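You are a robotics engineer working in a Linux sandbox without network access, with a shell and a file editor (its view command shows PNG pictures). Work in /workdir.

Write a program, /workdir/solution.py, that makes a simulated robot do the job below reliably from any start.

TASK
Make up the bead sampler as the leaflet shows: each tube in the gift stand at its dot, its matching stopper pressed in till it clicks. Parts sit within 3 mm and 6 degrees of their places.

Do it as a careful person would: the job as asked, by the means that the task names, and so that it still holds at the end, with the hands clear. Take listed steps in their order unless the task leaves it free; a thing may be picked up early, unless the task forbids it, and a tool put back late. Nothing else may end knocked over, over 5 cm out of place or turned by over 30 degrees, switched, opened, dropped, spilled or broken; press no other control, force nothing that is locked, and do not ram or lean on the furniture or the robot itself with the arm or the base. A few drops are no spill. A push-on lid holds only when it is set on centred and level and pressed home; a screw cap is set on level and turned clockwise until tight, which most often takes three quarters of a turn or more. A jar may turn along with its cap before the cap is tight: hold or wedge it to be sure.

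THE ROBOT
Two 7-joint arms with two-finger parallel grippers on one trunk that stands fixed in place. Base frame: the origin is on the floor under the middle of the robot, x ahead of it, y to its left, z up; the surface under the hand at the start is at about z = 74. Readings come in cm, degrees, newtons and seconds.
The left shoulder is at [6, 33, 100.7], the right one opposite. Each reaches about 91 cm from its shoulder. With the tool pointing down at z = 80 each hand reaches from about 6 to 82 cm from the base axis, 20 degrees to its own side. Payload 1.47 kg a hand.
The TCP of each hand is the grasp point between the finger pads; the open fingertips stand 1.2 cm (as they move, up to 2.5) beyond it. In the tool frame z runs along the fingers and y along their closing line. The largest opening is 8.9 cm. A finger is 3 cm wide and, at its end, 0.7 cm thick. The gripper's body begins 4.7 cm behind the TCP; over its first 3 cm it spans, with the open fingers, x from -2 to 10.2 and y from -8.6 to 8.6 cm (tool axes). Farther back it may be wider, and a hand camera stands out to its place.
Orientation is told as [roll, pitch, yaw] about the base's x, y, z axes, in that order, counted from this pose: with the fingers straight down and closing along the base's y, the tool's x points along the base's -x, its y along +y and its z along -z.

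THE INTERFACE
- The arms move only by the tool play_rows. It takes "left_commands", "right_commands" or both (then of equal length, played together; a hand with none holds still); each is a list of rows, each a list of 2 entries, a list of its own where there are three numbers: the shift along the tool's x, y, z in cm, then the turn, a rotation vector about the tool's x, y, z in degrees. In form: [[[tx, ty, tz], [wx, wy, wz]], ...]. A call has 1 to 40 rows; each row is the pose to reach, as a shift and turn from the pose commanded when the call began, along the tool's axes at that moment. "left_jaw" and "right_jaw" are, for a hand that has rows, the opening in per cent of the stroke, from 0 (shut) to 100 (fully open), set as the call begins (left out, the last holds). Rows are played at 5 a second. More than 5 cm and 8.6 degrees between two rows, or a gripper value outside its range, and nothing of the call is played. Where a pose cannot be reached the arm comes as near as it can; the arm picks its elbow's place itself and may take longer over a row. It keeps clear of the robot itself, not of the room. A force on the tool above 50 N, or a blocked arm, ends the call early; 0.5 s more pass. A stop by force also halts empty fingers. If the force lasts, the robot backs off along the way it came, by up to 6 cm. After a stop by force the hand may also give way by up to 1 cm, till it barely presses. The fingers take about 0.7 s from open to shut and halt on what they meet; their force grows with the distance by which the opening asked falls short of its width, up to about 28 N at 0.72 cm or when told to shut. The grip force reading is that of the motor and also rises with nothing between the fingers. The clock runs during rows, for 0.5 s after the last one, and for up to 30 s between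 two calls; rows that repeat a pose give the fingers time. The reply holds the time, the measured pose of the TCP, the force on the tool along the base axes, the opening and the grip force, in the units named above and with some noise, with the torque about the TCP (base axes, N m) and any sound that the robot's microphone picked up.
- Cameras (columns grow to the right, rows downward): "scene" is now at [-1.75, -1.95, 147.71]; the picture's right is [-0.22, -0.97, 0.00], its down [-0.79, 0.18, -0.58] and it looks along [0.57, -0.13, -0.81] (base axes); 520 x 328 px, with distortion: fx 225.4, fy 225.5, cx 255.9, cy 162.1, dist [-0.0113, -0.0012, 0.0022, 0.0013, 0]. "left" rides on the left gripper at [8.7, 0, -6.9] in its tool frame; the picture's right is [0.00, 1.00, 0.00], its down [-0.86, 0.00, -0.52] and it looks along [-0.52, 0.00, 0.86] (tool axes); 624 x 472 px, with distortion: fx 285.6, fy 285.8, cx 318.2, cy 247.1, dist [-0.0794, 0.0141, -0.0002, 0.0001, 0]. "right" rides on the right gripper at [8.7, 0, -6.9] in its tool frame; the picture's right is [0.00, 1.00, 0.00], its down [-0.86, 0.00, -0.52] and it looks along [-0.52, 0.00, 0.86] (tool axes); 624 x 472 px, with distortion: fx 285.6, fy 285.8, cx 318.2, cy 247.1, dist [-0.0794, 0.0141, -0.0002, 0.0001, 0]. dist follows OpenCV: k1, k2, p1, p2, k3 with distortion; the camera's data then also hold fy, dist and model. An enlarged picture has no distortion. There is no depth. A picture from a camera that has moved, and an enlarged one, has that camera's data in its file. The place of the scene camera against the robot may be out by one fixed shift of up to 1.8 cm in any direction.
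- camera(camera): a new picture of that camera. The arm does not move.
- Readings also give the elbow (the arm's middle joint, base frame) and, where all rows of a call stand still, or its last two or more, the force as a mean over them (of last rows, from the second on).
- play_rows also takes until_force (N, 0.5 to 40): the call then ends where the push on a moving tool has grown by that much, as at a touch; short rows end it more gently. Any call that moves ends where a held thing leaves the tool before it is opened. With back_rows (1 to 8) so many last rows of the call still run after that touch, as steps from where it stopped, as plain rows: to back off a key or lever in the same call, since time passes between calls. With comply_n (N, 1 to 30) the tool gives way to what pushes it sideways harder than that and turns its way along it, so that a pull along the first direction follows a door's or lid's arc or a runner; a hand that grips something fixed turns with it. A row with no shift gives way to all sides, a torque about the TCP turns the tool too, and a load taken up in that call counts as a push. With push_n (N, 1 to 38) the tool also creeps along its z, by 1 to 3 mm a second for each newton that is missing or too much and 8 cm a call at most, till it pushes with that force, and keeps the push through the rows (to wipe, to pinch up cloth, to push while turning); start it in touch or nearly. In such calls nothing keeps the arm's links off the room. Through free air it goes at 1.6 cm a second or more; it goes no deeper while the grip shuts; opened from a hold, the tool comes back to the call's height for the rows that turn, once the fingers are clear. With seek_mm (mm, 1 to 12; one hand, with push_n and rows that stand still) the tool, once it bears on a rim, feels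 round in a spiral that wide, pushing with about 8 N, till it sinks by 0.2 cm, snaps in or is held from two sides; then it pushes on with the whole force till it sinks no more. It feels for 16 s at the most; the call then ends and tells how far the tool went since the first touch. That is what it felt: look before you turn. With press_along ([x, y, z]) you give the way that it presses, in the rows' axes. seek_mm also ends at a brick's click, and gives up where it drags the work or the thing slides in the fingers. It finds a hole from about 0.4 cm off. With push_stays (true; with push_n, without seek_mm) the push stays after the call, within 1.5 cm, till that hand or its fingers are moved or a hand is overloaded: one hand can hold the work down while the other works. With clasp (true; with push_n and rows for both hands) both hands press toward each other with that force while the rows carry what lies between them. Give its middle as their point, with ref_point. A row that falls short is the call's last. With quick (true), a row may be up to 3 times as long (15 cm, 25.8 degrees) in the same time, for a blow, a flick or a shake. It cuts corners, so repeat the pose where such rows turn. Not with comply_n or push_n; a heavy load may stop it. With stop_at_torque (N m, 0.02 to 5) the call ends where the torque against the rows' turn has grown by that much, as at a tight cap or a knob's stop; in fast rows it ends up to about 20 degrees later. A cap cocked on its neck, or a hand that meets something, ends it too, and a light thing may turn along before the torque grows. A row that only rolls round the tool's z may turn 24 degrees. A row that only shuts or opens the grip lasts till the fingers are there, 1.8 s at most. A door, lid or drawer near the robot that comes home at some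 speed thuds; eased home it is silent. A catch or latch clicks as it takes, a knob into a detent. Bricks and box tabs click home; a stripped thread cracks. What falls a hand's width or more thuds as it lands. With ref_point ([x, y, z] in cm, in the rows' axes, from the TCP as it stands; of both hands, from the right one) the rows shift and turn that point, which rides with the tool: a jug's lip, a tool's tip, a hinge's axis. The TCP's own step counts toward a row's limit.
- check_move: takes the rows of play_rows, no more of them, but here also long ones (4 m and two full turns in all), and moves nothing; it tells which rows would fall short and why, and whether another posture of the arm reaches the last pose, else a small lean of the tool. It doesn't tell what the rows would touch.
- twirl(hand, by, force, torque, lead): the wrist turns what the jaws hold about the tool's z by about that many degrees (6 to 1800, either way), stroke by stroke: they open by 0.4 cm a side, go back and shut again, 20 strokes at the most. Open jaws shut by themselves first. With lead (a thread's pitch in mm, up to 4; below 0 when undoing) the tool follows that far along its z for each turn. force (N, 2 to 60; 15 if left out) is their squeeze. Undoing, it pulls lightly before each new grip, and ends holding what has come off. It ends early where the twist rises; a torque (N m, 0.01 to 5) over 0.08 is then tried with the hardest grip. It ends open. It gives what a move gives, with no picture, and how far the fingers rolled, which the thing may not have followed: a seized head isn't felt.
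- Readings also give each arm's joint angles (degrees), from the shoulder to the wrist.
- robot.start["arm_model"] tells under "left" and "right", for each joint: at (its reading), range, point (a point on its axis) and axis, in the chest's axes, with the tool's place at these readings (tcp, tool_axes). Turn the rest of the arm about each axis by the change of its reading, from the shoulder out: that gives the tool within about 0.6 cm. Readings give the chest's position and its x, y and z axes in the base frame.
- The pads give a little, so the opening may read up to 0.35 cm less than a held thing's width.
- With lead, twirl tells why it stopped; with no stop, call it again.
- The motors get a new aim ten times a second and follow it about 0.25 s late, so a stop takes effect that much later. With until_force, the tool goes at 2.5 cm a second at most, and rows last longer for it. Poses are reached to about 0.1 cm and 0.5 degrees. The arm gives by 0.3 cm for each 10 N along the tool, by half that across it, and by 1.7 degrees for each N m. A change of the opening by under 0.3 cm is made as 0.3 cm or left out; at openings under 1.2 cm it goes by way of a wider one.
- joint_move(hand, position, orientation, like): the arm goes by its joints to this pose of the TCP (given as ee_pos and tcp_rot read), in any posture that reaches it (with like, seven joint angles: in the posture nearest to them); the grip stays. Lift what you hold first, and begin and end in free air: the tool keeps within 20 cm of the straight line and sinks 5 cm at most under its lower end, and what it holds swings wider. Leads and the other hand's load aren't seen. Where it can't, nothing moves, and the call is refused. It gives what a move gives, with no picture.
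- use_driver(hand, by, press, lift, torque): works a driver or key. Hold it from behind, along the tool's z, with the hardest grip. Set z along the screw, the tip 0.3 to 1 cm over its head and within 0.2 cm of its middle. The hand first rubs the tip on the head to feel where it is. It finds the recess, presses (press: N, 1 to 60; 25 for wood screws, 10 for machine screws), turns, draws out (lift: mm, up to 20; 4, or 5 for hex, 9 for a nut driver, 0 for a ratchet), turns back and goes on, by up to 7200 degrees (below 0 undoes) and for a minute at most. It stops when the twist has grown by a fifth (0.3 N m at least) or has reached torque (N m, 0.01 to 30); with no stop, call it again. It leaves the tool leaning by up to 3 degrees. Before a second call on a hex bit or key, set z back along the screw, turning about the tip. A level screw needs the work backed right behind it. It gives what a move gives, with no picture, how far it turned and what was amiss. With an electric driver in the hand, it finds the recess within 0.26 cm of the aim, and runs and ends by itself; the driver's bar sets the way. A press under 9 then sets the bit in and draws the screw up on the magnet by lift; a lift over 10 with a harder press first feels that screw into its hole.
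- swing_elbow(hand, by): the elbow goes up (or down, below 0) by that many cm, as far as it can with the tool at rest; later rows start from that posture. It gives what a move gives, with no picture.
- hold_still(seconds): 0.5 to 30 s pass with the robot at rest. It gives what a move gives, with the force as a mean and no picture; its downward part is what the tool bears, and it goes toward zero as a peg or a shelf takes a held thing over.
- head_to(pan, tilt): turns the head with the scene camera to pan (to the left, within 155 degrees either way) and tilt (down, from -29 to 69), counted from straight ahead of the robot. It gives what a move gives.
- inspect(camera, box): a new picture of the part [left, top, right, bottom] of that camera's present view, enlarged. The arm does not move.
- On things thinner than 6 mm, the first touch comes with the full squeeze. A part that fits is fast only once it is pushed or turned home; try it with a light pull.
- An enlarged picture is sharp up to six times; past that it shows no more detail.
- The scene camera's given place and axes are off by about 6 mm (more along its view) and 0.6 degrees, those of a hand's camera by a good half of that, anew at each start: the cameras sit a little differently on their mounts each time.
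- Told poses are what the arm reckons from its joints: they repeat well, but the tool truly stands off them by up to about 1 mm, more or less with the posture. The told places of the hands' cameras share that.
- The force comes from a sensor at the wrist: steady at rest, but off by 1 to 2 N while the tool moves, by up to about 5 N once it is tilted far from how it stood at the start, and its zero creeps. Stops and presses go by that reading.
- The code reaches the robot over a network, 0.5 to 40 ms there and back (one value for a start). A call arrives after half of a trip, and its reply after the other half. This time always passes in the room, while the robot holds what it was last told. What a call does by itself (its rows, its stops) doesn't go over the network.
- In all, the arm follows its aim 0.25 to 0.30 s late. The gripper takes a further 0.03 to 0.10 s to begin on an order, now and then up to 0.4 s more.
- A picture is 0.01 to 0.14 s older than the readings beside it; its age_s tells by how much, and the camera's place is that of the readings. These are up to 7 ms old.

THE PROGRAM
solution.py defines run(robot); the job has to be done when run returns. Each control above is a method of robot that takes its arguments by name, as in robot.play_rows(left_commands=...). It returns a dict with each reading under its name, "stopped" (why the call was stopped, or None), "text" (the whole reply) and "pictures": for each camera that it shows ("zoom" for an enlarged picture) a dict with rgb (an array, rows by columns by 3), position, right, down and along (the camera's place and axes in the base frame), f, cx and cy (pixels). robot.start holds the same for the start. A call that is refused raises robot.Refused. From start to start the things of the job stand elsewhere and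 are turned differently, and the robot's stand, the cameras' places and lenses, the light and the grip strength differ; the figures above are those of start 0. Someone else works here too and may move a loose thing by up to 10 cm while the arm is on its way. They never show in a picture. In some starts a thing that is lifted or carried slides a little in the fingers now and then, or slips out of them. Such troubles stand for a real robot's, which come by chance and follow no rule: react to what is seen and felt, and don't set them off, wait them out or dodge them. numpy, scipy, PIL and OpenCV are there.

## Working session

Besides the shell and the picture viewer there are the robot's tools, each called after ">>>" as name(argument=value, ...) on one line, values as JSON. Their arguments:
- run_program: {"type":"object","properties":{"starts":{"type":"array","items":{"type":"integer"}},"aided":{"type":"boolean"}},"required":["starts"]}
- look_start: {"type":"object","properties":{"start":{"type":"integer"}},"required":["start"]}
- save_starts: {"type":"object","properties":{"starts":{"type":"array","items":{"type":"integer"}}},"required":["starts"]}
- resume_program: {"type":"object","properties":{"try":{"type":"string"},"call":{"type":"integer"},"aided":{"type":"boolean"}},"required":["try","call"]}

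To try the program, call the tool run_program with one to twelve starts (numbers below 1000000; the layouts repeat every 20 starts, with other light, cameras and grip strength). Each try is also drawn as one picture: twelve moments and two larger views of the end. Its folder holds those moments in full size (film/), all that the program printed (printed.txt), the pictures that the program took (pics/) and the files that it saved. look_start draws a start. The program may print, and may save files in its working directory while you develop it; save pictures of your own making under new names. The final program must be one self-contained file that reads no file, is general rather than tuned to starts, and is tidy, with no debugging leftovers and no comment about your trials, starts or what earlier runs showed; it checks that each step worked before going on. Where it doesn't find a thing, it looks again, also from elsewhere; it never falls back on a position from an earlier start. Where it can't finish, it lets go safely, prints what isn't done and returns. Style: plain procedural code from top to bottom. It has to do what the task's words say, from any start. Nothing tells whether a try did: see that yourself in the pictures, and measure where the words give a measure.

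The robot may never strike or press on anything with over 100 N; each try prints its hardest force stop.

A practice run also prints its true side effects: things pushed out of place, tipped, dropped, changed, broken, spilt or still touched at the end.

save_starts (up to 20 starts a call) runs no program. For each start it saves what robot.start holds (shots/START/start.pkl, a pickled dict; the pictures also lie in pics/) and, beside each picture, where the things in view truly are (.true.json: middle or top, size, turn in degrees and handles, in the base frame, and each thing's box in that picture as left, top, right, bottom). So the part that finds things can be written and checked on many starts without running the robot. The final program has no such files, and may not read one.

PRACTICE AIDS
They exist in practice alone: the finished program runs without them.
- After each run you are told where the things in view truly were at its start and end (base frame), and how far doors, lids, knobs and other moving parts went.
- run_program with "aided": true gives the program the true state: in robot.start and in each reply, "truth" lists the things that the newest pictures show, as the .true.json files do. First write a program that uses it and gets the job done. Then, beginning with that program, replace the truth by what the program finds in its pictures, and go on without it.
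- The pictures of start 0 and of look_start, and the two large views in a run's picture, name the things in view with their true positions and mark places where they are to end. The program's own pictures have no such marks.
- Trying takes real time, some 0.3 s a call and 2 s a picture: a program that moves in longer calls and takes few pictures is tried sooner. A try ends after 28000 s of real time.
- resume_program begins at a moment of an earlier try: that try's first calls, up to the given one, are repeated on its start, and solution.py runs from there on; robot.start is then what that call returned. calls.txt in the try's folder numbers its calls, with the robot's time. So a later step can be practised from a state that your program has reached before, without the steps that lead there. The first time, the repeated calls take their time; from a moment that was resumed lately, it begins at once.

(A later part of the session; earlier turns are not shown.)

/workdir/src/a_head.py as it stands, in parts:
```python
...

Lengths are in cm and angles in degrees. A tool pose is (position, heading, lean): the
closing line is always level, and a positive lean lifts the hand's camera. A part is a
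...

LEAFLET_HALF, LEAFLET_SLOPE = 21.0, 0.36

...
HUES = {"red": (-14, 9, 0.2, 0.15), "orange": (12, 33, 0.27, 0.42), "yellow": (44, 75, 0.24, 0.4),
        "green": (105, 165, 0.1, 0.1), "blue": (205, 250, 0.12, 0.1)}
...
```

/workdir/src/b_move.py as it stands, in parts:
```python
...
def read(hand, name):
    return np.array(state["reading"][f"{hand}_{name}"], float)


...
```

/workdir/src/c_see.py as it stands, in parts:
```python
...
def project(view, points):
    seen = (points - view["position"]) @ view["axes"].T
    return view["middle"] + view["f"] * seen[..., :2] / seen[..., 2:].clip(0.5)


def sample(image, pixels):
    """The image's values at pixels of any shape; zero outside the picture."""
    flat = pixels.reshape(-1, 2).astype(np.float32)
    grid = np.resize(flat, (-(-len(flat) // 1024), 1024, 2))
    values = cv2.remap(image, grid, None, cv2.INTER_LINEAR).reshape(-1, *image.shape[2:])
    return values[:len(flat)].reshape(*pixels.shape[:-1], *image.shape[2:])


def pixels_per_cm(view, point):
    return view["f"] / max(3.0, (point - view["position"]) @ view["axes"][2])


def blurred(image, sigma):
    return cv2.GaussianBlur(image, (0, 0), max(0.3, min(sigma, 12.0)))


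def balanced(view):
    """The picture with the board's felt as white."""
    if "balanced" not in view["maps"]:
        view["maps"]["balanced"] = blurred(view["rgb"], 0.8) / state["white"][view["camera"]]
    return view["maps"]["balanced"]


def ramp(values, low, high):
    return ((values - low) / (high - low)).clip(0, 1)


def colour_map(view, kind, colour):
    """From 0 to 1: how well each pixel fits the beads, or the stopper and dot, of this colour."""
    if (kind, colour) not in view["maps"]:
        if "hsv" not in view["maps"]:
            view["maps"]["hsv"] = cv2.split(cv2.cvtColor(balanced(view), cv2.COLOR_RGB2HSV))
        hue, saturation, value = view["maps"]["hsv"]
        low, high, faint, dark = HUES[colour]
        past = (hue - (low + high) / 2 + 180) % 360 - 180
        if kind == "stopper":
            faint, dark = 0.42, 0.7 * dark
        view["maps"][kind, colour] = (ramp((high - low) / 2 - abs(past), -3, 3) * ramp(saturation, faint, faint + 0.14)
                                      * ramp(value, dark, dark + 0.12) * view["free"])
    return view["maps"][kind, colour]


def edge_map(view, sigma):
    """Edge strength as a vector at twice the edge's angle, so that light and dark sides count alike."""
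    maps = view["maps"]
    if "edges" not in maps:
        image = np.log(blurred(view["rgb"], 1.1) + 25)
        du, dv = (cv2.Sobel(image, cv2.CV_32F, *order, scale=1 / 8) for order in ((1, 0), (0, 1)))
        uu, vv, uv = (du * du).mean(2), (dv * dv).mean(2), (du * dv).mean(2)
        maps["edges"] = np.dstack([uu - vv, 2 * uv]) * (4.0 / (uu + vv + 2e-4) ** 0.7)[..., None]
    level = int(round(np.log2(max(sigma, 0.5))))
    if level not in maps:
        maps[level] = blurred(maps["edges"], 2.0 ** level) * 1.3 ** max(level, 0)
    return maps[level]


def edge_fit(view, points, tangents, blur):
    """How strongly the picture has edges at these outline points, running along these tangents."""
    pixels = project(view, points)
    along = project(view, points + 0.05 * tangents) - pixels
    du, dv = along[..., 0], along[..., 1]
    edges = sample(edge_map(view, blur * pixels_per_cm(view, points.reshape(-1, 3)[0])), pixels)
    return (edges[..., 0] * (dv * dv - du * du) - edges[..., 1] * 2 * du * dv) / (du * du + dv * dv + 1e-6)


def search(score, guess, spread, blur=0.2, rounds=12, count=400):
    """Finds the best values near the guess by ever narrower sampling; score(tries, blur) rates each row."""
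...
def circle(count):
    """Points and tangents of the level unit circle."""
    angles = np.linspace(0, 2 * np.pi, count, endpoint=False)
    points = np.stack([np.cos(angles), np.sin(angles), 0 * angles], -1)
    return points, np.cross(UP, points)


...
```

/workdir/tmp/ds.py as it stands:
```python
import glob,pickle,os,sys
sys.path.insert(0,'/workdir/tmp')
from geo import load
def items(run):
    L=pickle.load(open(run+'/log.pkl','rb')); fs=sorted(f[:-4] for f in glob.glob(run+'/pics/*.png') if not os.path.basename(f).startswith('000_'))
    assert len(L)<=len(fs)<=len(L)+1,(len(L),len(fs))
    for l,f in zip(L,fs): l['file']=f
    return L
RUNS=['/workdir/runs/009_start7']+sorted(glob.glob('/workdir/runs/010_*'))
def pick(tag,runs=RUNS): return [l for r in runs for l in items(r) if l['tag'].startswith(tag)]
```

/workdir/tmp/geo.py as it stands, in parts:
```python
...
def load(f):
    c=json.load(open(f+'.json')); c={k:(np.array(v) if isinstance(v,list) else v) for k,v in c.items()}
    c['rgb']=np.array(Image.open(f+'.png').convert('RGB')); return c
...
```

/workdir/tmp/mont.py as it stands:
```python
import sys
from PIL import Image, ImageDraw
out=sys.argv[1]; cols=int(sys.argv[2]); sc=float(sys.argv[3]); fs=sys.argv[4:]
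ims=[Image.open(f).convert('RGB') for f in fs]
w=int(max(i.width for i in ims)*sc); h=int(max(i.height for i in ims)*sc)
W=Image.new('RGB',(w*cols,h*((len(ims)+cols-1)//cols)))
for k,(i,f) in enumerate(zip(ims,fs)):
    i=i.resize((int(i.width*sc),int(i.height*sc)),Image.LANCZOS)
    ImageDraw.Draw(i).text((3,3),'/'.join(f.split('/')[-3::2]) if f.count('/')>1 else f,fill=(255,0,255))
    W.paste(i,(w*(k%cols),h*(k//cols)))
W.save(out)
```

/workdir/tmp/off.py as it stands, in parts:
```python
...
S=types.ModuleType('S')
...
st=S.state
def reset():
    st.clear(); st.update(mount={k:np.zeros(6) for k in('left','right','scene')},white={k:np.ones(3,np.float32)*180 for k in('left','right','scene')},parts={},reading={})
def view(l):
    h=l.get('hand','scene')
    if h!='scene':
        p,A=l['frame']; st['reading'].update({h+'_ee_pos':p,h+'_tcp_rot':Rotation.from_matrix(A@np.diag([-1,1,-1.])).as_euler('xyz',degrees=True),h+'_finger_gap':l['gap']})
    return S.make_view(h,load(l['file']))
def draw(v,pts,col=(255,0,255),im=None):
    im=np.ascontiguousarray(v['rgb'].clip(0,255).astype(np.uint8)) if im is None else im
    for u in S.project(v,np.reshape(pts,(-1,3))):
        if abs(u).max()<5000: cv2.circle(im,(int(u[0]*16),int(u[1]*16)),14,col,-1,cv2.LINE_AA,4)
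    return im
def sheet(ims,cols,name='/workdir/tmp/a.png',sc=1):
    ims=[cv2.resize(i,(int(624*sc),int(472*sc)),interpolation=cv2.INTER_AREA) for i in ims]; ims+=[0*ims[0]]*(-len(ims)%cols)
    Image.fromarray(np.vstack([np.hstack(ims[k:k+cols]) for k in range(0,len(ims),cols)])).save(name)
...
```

View /workdir/tmp/a.png

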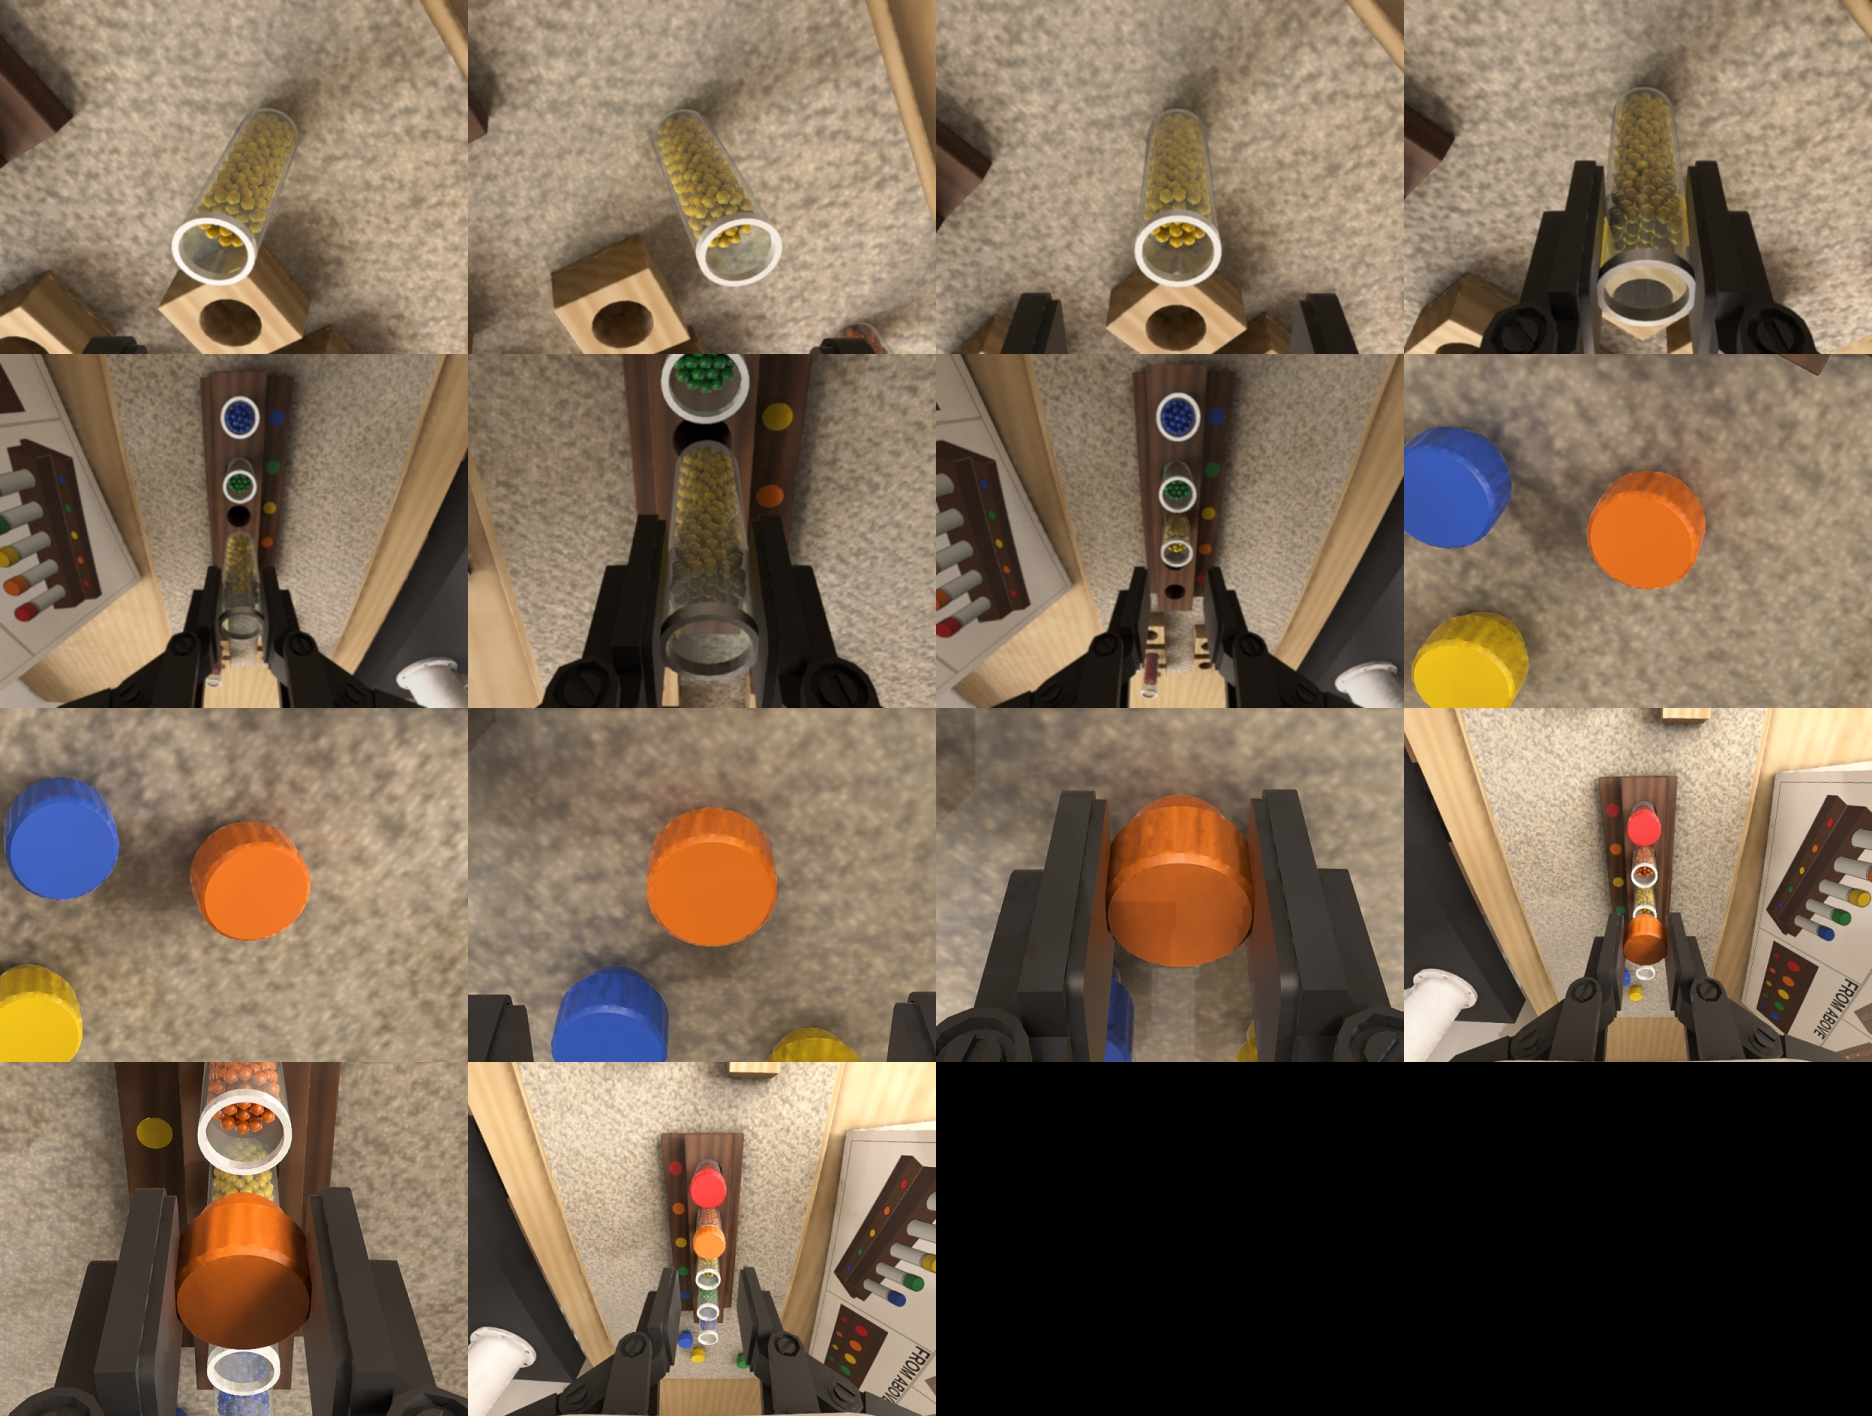

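```bash
cd /workdir/tmp && ls ../runs/00[4-7]*/pics | grep png | tr '\n' ' '; python3 - <<'E'
from off import *
reset()
ims=[]
for l in pick('grip tube')[5:45:10]+pick('held tube')[7:45:10]:
    im=load(l['file'])['rgb']; ims.append(im[:,160:470])
Image.fromarray(np.vstack([np.hstack(ims[:4]),np.hstack(ims[4:])])).resize((1860,1413),Image.LANCZOS).save('a.png')
E
python3 mont.py b.png 4 0.7 $(ls ../runs/005*/pics/*zoom.png ../runs/004*/pics/*zoom.png | head -12)
```

```text
000_left.png 000_right.png 000_scene.png 003_scene.png 004_zoom.png 006_right.png 007_zoom.png 009_right.png 012_right.png 013_zoom.png 018_right.png 024_left.png 025_zoom.png 000_left.png 000_right.png 000_scene.png 000_left.png 000_right.png 000_scene.png 007_zoom.png 010_zoom.png 012_zoom.png 014_zoom.png 018_zoom.png 019_right.png 021_zoom.png 022_right.png 024_zoom.png 025_right.png 027_zoom.png 028_right.png 029_left.png 000_left.png 000_right.png 000_scene.png 009_zoom.png 011_zoom.png 013_zoom.png 017_zoom.png 019_zoom.png 021_zoom.png 022_left.png 029_left.png 032_left.png 034_left.png 038_left.png 039_zoom.png 042_left.png 046_left.png 050_right.png 053_right.png 056_zoom.png 059_zoom.png 062_zoom.png 071_zoom.png 074_zoom.png ls: cannot access '../runs/005*/pics/*zoom.png': No such file or directory
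```

View /workdir/tmp/a.png

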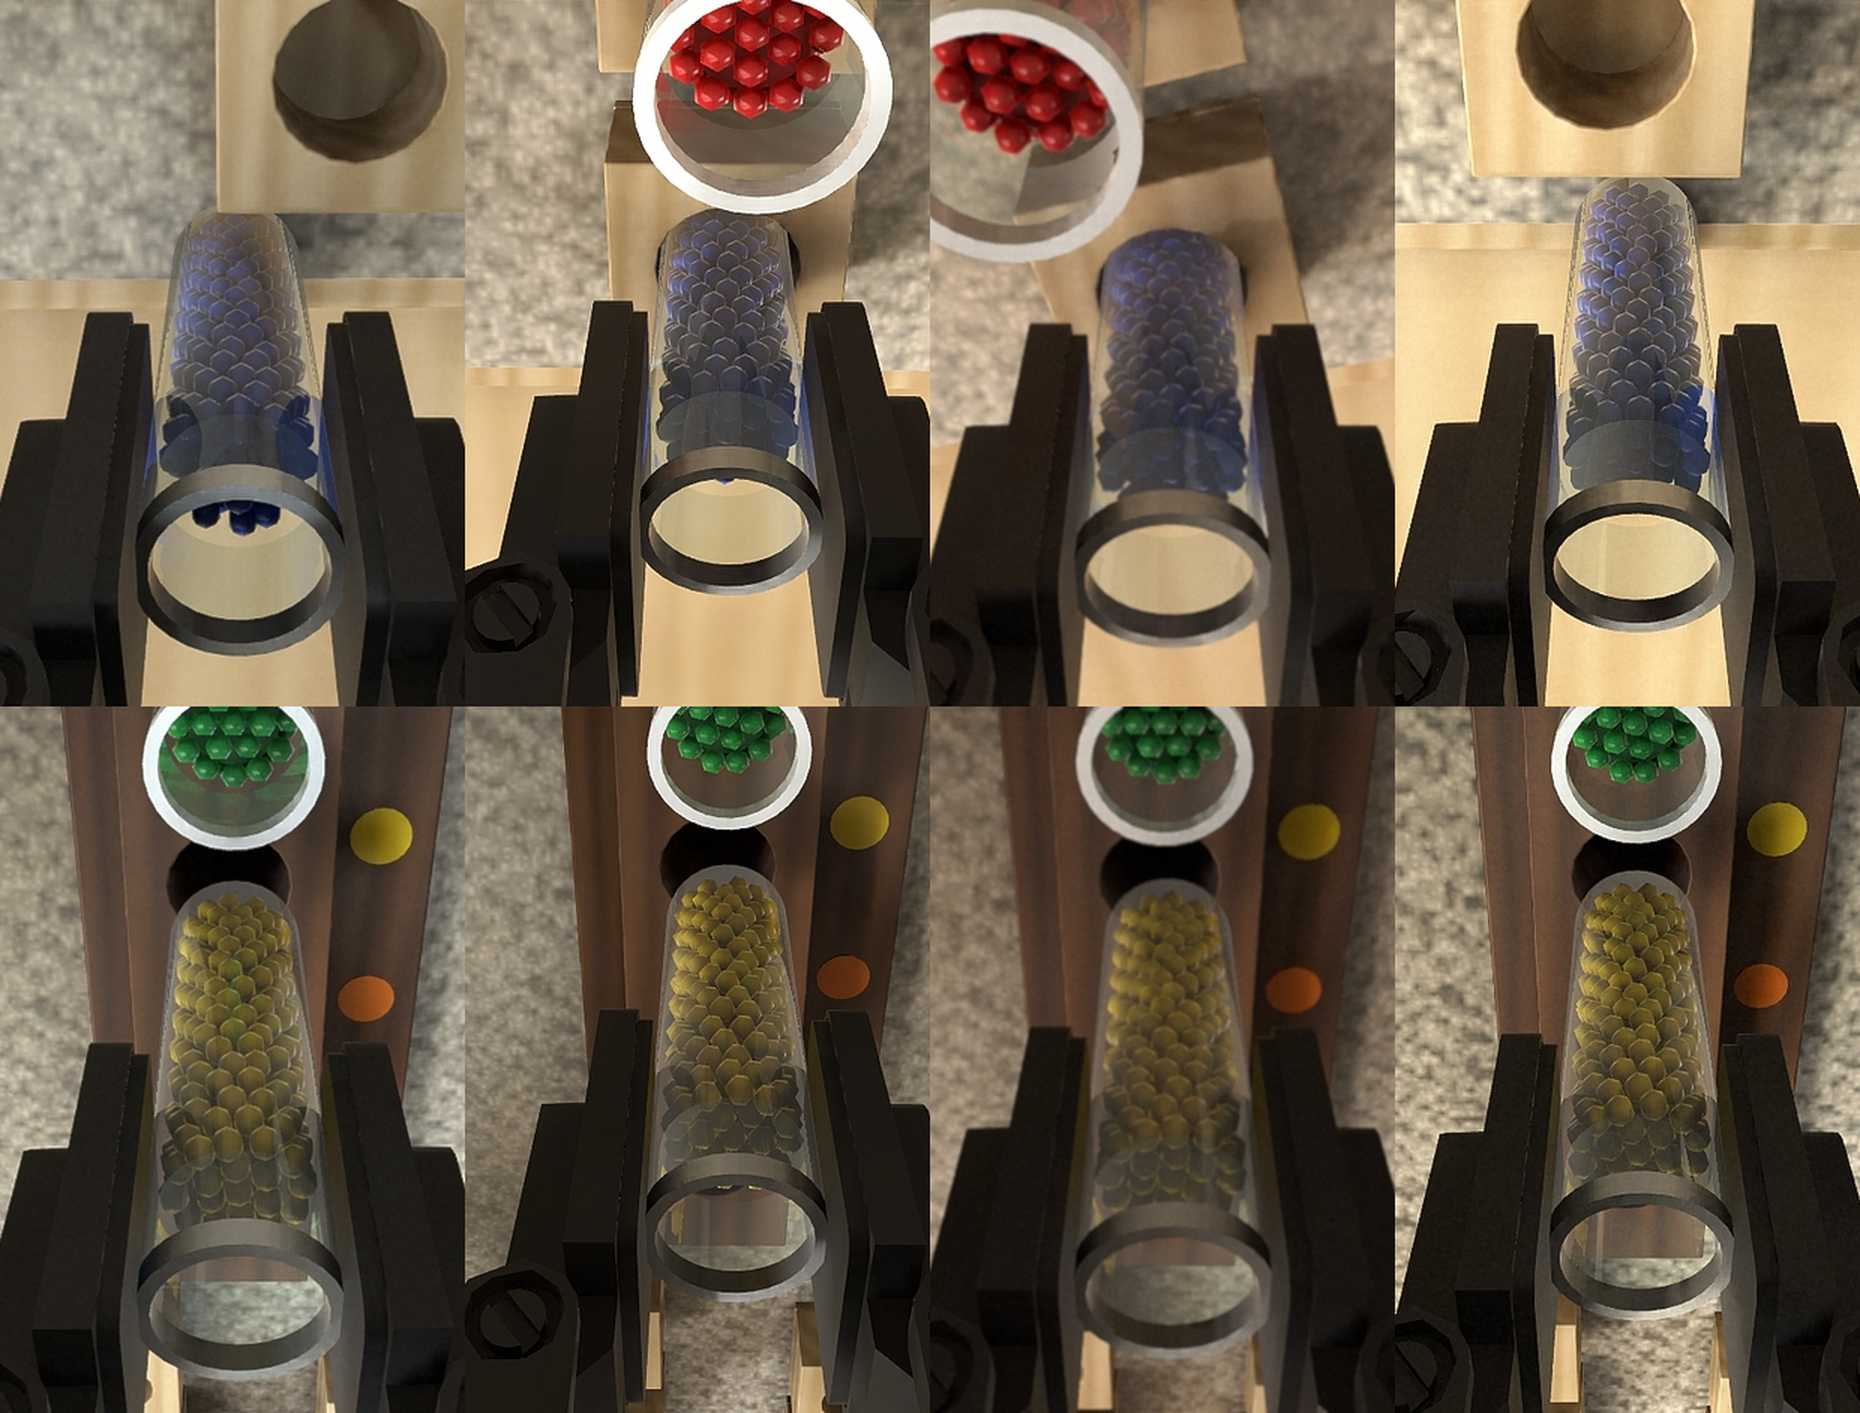

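View /workdir/tmp/b.png

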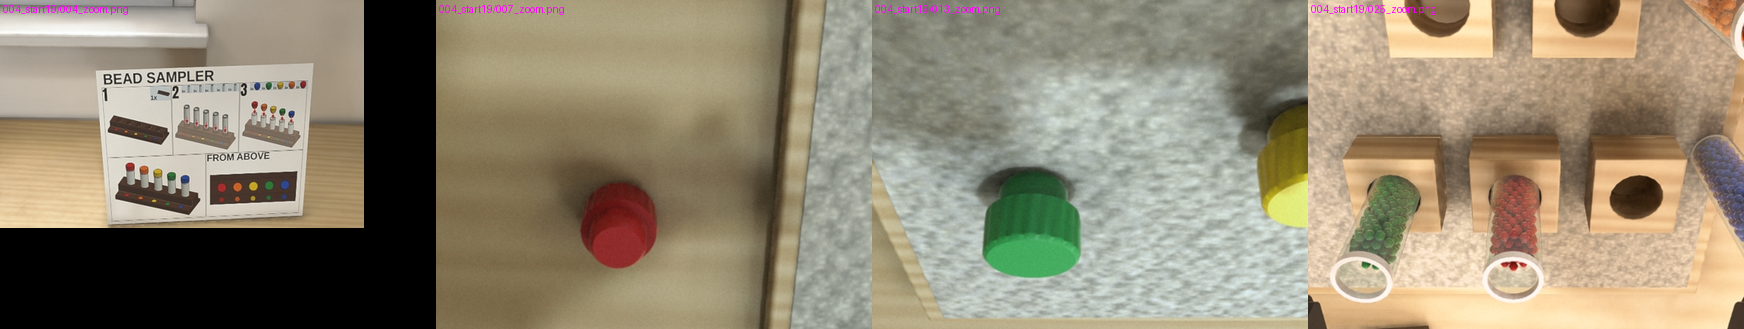

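```bash
cd /workdir && python3 - <<'E'
s=open('src/a_head.py').read()
s=s.replace('''LEAFLET_HALF''','''# Their outlines. Rims: height, radius, and the slopes of the normals below and above.
# Walls and coloured bodies: from, to, radius.
RIMS = {"tube": ((3.75, 1.13, 0, 90), (3.75, 0.92, 90, 90), (3.45, 1.13, -90, 0), (-3.65, 1.08, -90, 0)),
        "stopper": ((1.05, 1.1, 45, 90), (0.95, 1.2, 0, 45), (-0.15, 1.2, -90, 0), (-1.05, 0.85, -90, 0))}
WALLS = {"tube": ((-3.65, 3.45, 1.08),), "stopper": ((-0.15, 0.95, 1.2), (-1.05, -0.15, 0.88))}
BODIES = {"tube": ((-3.55, 2.0, 0.92),), "stopper": ((-0.15, 1.02, 1.19), (-1.05, -0.15, 0.86))}

LEAFLET_HALF''',1)
open('src/a_head.py','w').write(s)
E
cat > src/c_tparts.py <<'E'


# ---------------------------------------------------------------- the parts in the pictures

def crosses(eye, points, cylinder):
    """Whether the lines from the eye through the points meet a cylinder round the z axis."""
    low, high, radius = cylinder
    way = points - eye
    ends = np.array([(z - eye[..., 2]) / (way[..., 2] + 1e-9) for z in (low, high)])
    nearest = -(eye[..., :2] * way[..., :2]).sum(-1) / ((way[..., :2] ** 2).sum(-1) + 1e-9)
    nearest = nearest.clip(ends.min(0), ends.max(0))
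    return np.linalg.norm(eye[..., :2] + nearest[..., None] * way[..., :2], axis=-1) < radius


def own_frames(view, centres, axes):
    """Per pose, axes with z along the part and x towards the camera, and the camera's place in them."""
    to_eye = view["position"] - centres
    sideways = np.cross(axes, to_eye + 1e-6)
    sideways /= np.linalg.norm(sideways, axis=-1, keepdims=True)
    frames = np.stack([np.cross(sideways, axes), sideways, axes], 1)
    return frames, np.einsum("nij,nj->ni", frames, to_eye)[:, None]


def wall_lines(eye, wall, count):
    """The two lines that bound a cylinder as it is seen from the eye."""
    low, high, radius = wall
    cos = (radius / eye[..., 0]).clip(0, 1)
    side, z = np.repeat([1, -1], count), np.tile(np.linspace(low, high, 2 * count + 1)[1::2], 2)
    return np.stack(np.broadcast_arrays(radius * cos, side * radius * np.sqrt(1 - cos ** 2), z), -1)


def outline_fit(view, kind, centres, axes, blur):
    """Per pose, how well the picture's edges follow the part's rims and walls."""
    frames, eye = own_frames(view, centres, axes)
    ring, around = circle(28)
    pieces = []
    for height, radius, *slopes in RIMS[kind]:
        points = np.broadcast_to(radius * ring + height * UP, (len(centres), *ring.shape))
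        facing = [((eye - points) * (np.cos(slope) * ring + np.sin(slope) * UP)).sum(-1) > 0
                  for slope in np.radians(slopes)]
        shown = facing[0] | facing[1] | (kind == "tube" and height > 0)
        if kind == "tube" and height < 0:
            shown = facing[0] != facing[1]
        pieces.append((points, np.broadcast_to(around, points.shape), shown, height))
    for wall in WALLS[kind]:
        points = wall_lines(eye, wall, int(2 + 1.5 * (wall[1] - wall[0])))
        pieces.append((points, np.broadcast_to(UP, points.shape), np.broadcast_to(eye[..., 0] > wall[2], points.shape[:2]), wall[0]))
    if kind == "stopper":
        head, plug = BODIES[kind]
        pieces = [(points, tangents, shown & ~crosses(eye, points, head if height < -1 else plug)
                   | shown & ((eye[..., 2] > 0) == (height > -1)), height) for points, tangents, shown, height in pieces]
    points, tangents, shown = (np.concatenate([piece[k] for piece in pieces], 1) for k in range(3))
    points = centres[:, None] + points @ frames
    fits = edge_fit(view, points, tangents @ frames, blur)
    shown = shown * sample(view["free"], project(view, points))
    return (shown * np.tanh(fits / 0.35)).sum(1) / (shown.sum(1) + 4)


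def colour_fit(view, kind, colour, centres, axes, blur):
    """Per pose, how much more of the colour lies within the part's coloured body than round it."""
    frames, eye = own_frames(view, centres, axes)
    ring, _ = circle(10)
    means = []
    for margin in (-0.15 - min(blur, 0.3) / 2, 0.2 + blur):
        bodies = [(low - margin, high + margin, radius + margin) for low, high, radius in BODIES[kind]]
        points = [wall_lines(eye, body, int(1 + body[1] - body[0])) for body in bodies]
        points += [np.broadcast_to(radius * ring + z * UP, (len(centres), *ring.shape))
                   for low, high, radius in bodies for z in (low, high)]
        points = np.concatenate(points, 1)
        pixels = project(view, centres[:, None] + points @ frames)
        weights = sample(view["free"], pixels)
        if margin > 0:
            for low, high, radius in bodies:
                weights *= ~crosses(eye, points, (low + 0.03, high - 0.03, radius - 0.03))
        tint = sample(colour_map(view, kind, colour, min(blur, 0.1) * pixels_per_cm(view, centres[0])), pixels)
        means.append((weights * tint).sum(1) / (weights.sum(1) + 1))
    return means[0] - means[1]
E
python3 - <<'E'
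s=open('/workdir/src/c_see.py').read()
old=s[s.index('def colour_map'):s.index('def edge_map')]
new='''def softened(view, name, sigma):
    """One of the view's maps, blurred by about that many pixels; also the blur's level."""
    level = int(round(np.log2(max(sigma, 0.5))))
    if (name, level) not in view["maps"]:
        view["maps"][name, level] = blurred(view["maps"][name], 2.0 ** level)
    return view["maps"][name, level], level


def colour_map(view, kind, colour, sigma=0.5):
    """From 0 to 1: how well each pixel fits the beads, or the stopper, of this colour."""
    maps = view["maps"]
    if "hsv" not in maps:
        maps["hsv"] = cv2.split(cv2.cvtColor(balanced(view), cv2.COLOR_RGB2HSV))
    if (kind, colour) not in maps:
        hue, saturation, value = maps["hsv"]
        low, high, faint, dark = HUES[colour]
        past = (hue - (low + high) / 2 + 180) % 360 - 180
        if kind == "stopper":
            faint, dark = 0.42, 0.7 * dark
        maps[kind, colour] = (ramp((high - low) / 2 - abs(past), -3, 3) * ramp(saturation, faint, faint + 0.14)
                              * ramp(value, dark, dark + 0.12) * view["free"])
    return softened(view, (kind, colour), sigma)[0]


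'''
s=s.replace(old,new)
old=s[s.index('    level = int(round(np.log2(max(sigma, 0.5))))\n    if level not in maps'):s.index('def edge_fit')]
s=s.replace(old,'''    return softened(view, "edges", sigma)


''')
s=s.replace('''    edges = sample(edge_map(view, blur * pixels_per_cm(view, points.reshape(-1, 3)[0])), pixels)
''','''    image, level = edge_map(view, blur * pixels_per_cm(view, points.reshape(-1, 3)[0]))
    edges = sample(image, pixels) * 1.3 ** max(level, 0)
''')
open('/workdir/src/c_see.py','w').write(s)
E
cd tmp && cat > t4.py <<'E'
from off import *
out,res=pickle.load(open('cal.pkl','rb'))
UP=S.UP
def tname(kind,colour): return colour+(' bead tube' if kind=='tube' else ' stopper')
def overlay(v,kind,c,a,im=None):
    fr,eye=S.own_frames(v,c[None],a[None]); ring,_=S.circle(28)
    P=[r*ring+h*UP for h,r,*_ in S.RIMS[kind]]+[S.wall_lines(eye,w,8)[0] for w in S.WALLS[kind]]
    return draw(v,c+np.vstack(P)@fr[0],im=im)
def cases(tags,runs=RUNS):
    for r in runs:
        reset(); st.update(out[r]); L=items(r); g={}
        for l in L:
            t=l['tag'].split()
            if t[0] in tags and len(t)==3:
                if t[0]=='look' and any(x['tag'].split()[0]!='look' for x in g.get((t[1],t[2]),[])): g[t[1],t[2]]=[]
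                g.setdefault((t[1],t[2]),[]).append(l)
        for (k,c),ls in g.items(): yield r,k,c,ls
if __name__=='__main__':
    E={'tube':[],'stopper':[]}; ims=[]
    for r,k,c,ls in cases(['look']):
        ls=ls[-2:]; vs=[view(l) for l in ls]; T=np.array(ls[-1]['known'][tname(k,c)]['centre']); t0=time.time()
        def sc(x,blur):
            ax=np.tile(UP,(len(x),1))
            return sum(S.outline_fit(v,k,x,ax,blur)+0.5*S.colour_fit(v,k,c,x,ax,blur) for v in vs)/len(vs)
        x,q=S.search(sc,T+np.random.randn(3)*0.3,(0.4,0.4,0.4),blur=0.25,count=120)
        o=[S.outline_fit(v,k,x[None],UP[None],0.02)[0] for v in vs]; cf=[S.colour_fit(v,k,c,x[None],UP[None],0.02)[0] for v in vs]
        print(r[-8:],k,c,x-T,np.array(o),np.array(cf),'%.2f'%(time.time()-t0)); E[k].append(x-T)
        if r==RUNS[3]: ims.append(overlay(vs[0],k,x,UP))
    for k in E: print(k,np.mean(E[k],0),np.std(E[k],0))
    sheet(ims[1:9],4,sc=0.75)
E
python3 t4.py | awk 'NR%3==0 || /^tube|^stopper/'
```

```text
9_start7 tube yellow [-0.1   0.16  0.2 ] [0.83 0.79] [0.56 0.63] 0.28
9_start7 stopper red [0.04 0.17 0.09] [0.82 0.86] [0.98 0.98] 0.35
9_start7 stopper green [0.04 0.17 0.03] [0.77 0.76] [0.83 0.92] 0.32
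0_start0 tube green [-0.04  0.06  0.08] [0.75 0.79] [0.29 0.38] 0.26
0_start0 tube red [-0.02  0.04  0.09] [0.86 0.82] [0.42 0.52] 0.25
0_start0 stopper yellow [ 0.03 -0.03  0.13] [0.83 0.83] [0.98 0.98] 0.35
_start10 tube blue [-0.1   0.14  0.07] [0.82 0.77] [0.5  0.61] 0.26
_start10 tube orange [-0.08  0.13  0.09] [0.84 0.77] [0.72 0.72] 0.26
_start10 stopper orange [-0.01  0.02  0.03] [0.82 0.86] [0.98 0.98] 0.34
_start10 stopper blue [-0.05  0.07  0.05] [0.74 0.77] [0.98 0.98] 0.33
_start18 tube yellow [-0.13  0.1   0.05] [0.84 0.8 ] [0.55 0.65] 0.26
_start18 stopper red [-0.11 -0.01  0.13] [0.79 0.83] [0.97 0.98] 0.34
_start18 stopper green [-0.11  0.06  0.17] [0.75 0.79] [0.93 0.87] 0.34
_start22 tube green [-0.07  0.03  0.01] [0.89 0.82] [0.38 0.53] 0.23
_start22 tube red [-0.08  0.02  0.03] [0.78 0.79] [0.46 0.48] 0.23
_start22 stopper yellow [0.06 0.02 0.03] [0.88 0.82] [0.97 0.98] 0.29
_start25 tube blue [-0.11  0.1   0.09] [0.73 0.67] [0.53 0.73] 0.22
_start25 tube orange [-0.12  0.05  0.13] [0.83 0.77] [0.43 0.62] 0.23
_start25 stopper orange [0.17 0.01 0.03] [0.79 0.79] [0.98 0.98] 0.28
_start25 stopper blue [0.16 0.01 0.05] [0.74 0.81] [0.98 0.97] 0.30
0_start3 tube yellow [0.01 0.03 0.11] [0.72 0.64] [0.41 0.67] 0.23
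0_start3 stopper red [-0.   -0.01  0.07] [0.8  0.84] [0.98 0.98] 0.30
0_start3 stopper green [-0.02 -0.03  0.09] [0.73 0.76] [0.92 0.92] 0.28
_start34 tube green [-0.06  0.01  0.12] [0.77 0.79] [0.32 0.38] 0.23
_start34 tube red [-0.06  0.02  0.06] [0.76 0.79] [0.43 0.53] 0.23
_start34 stopper yellow [0.07 0.08 0.08] [0.83 0.85] [0.98 0.98] 0.32
0_start8 tube blue [-0.01  0.02  0.09] [0.74 0.68] [0.6  0.67] 0.25
0_start8 tube orange [0.   0.05 0.07] [0.74 0.7 ] [0.66 0.6 ] 0.28
0_start8 stopper orange [-0.04 -0.03  0.13] [0.8  0.82] [0.98 0.98] 0.35
0_start8 stopper blue [-0.04 -0.04  0.12] [0.81 0.79] [0.98 0.98] 0.34
tube [-0.06  0.07  0.1 ] [0.05 0.06 0.05]
stopper [0.02 0.02 0.08] [0.08 0.06 0.04]
```

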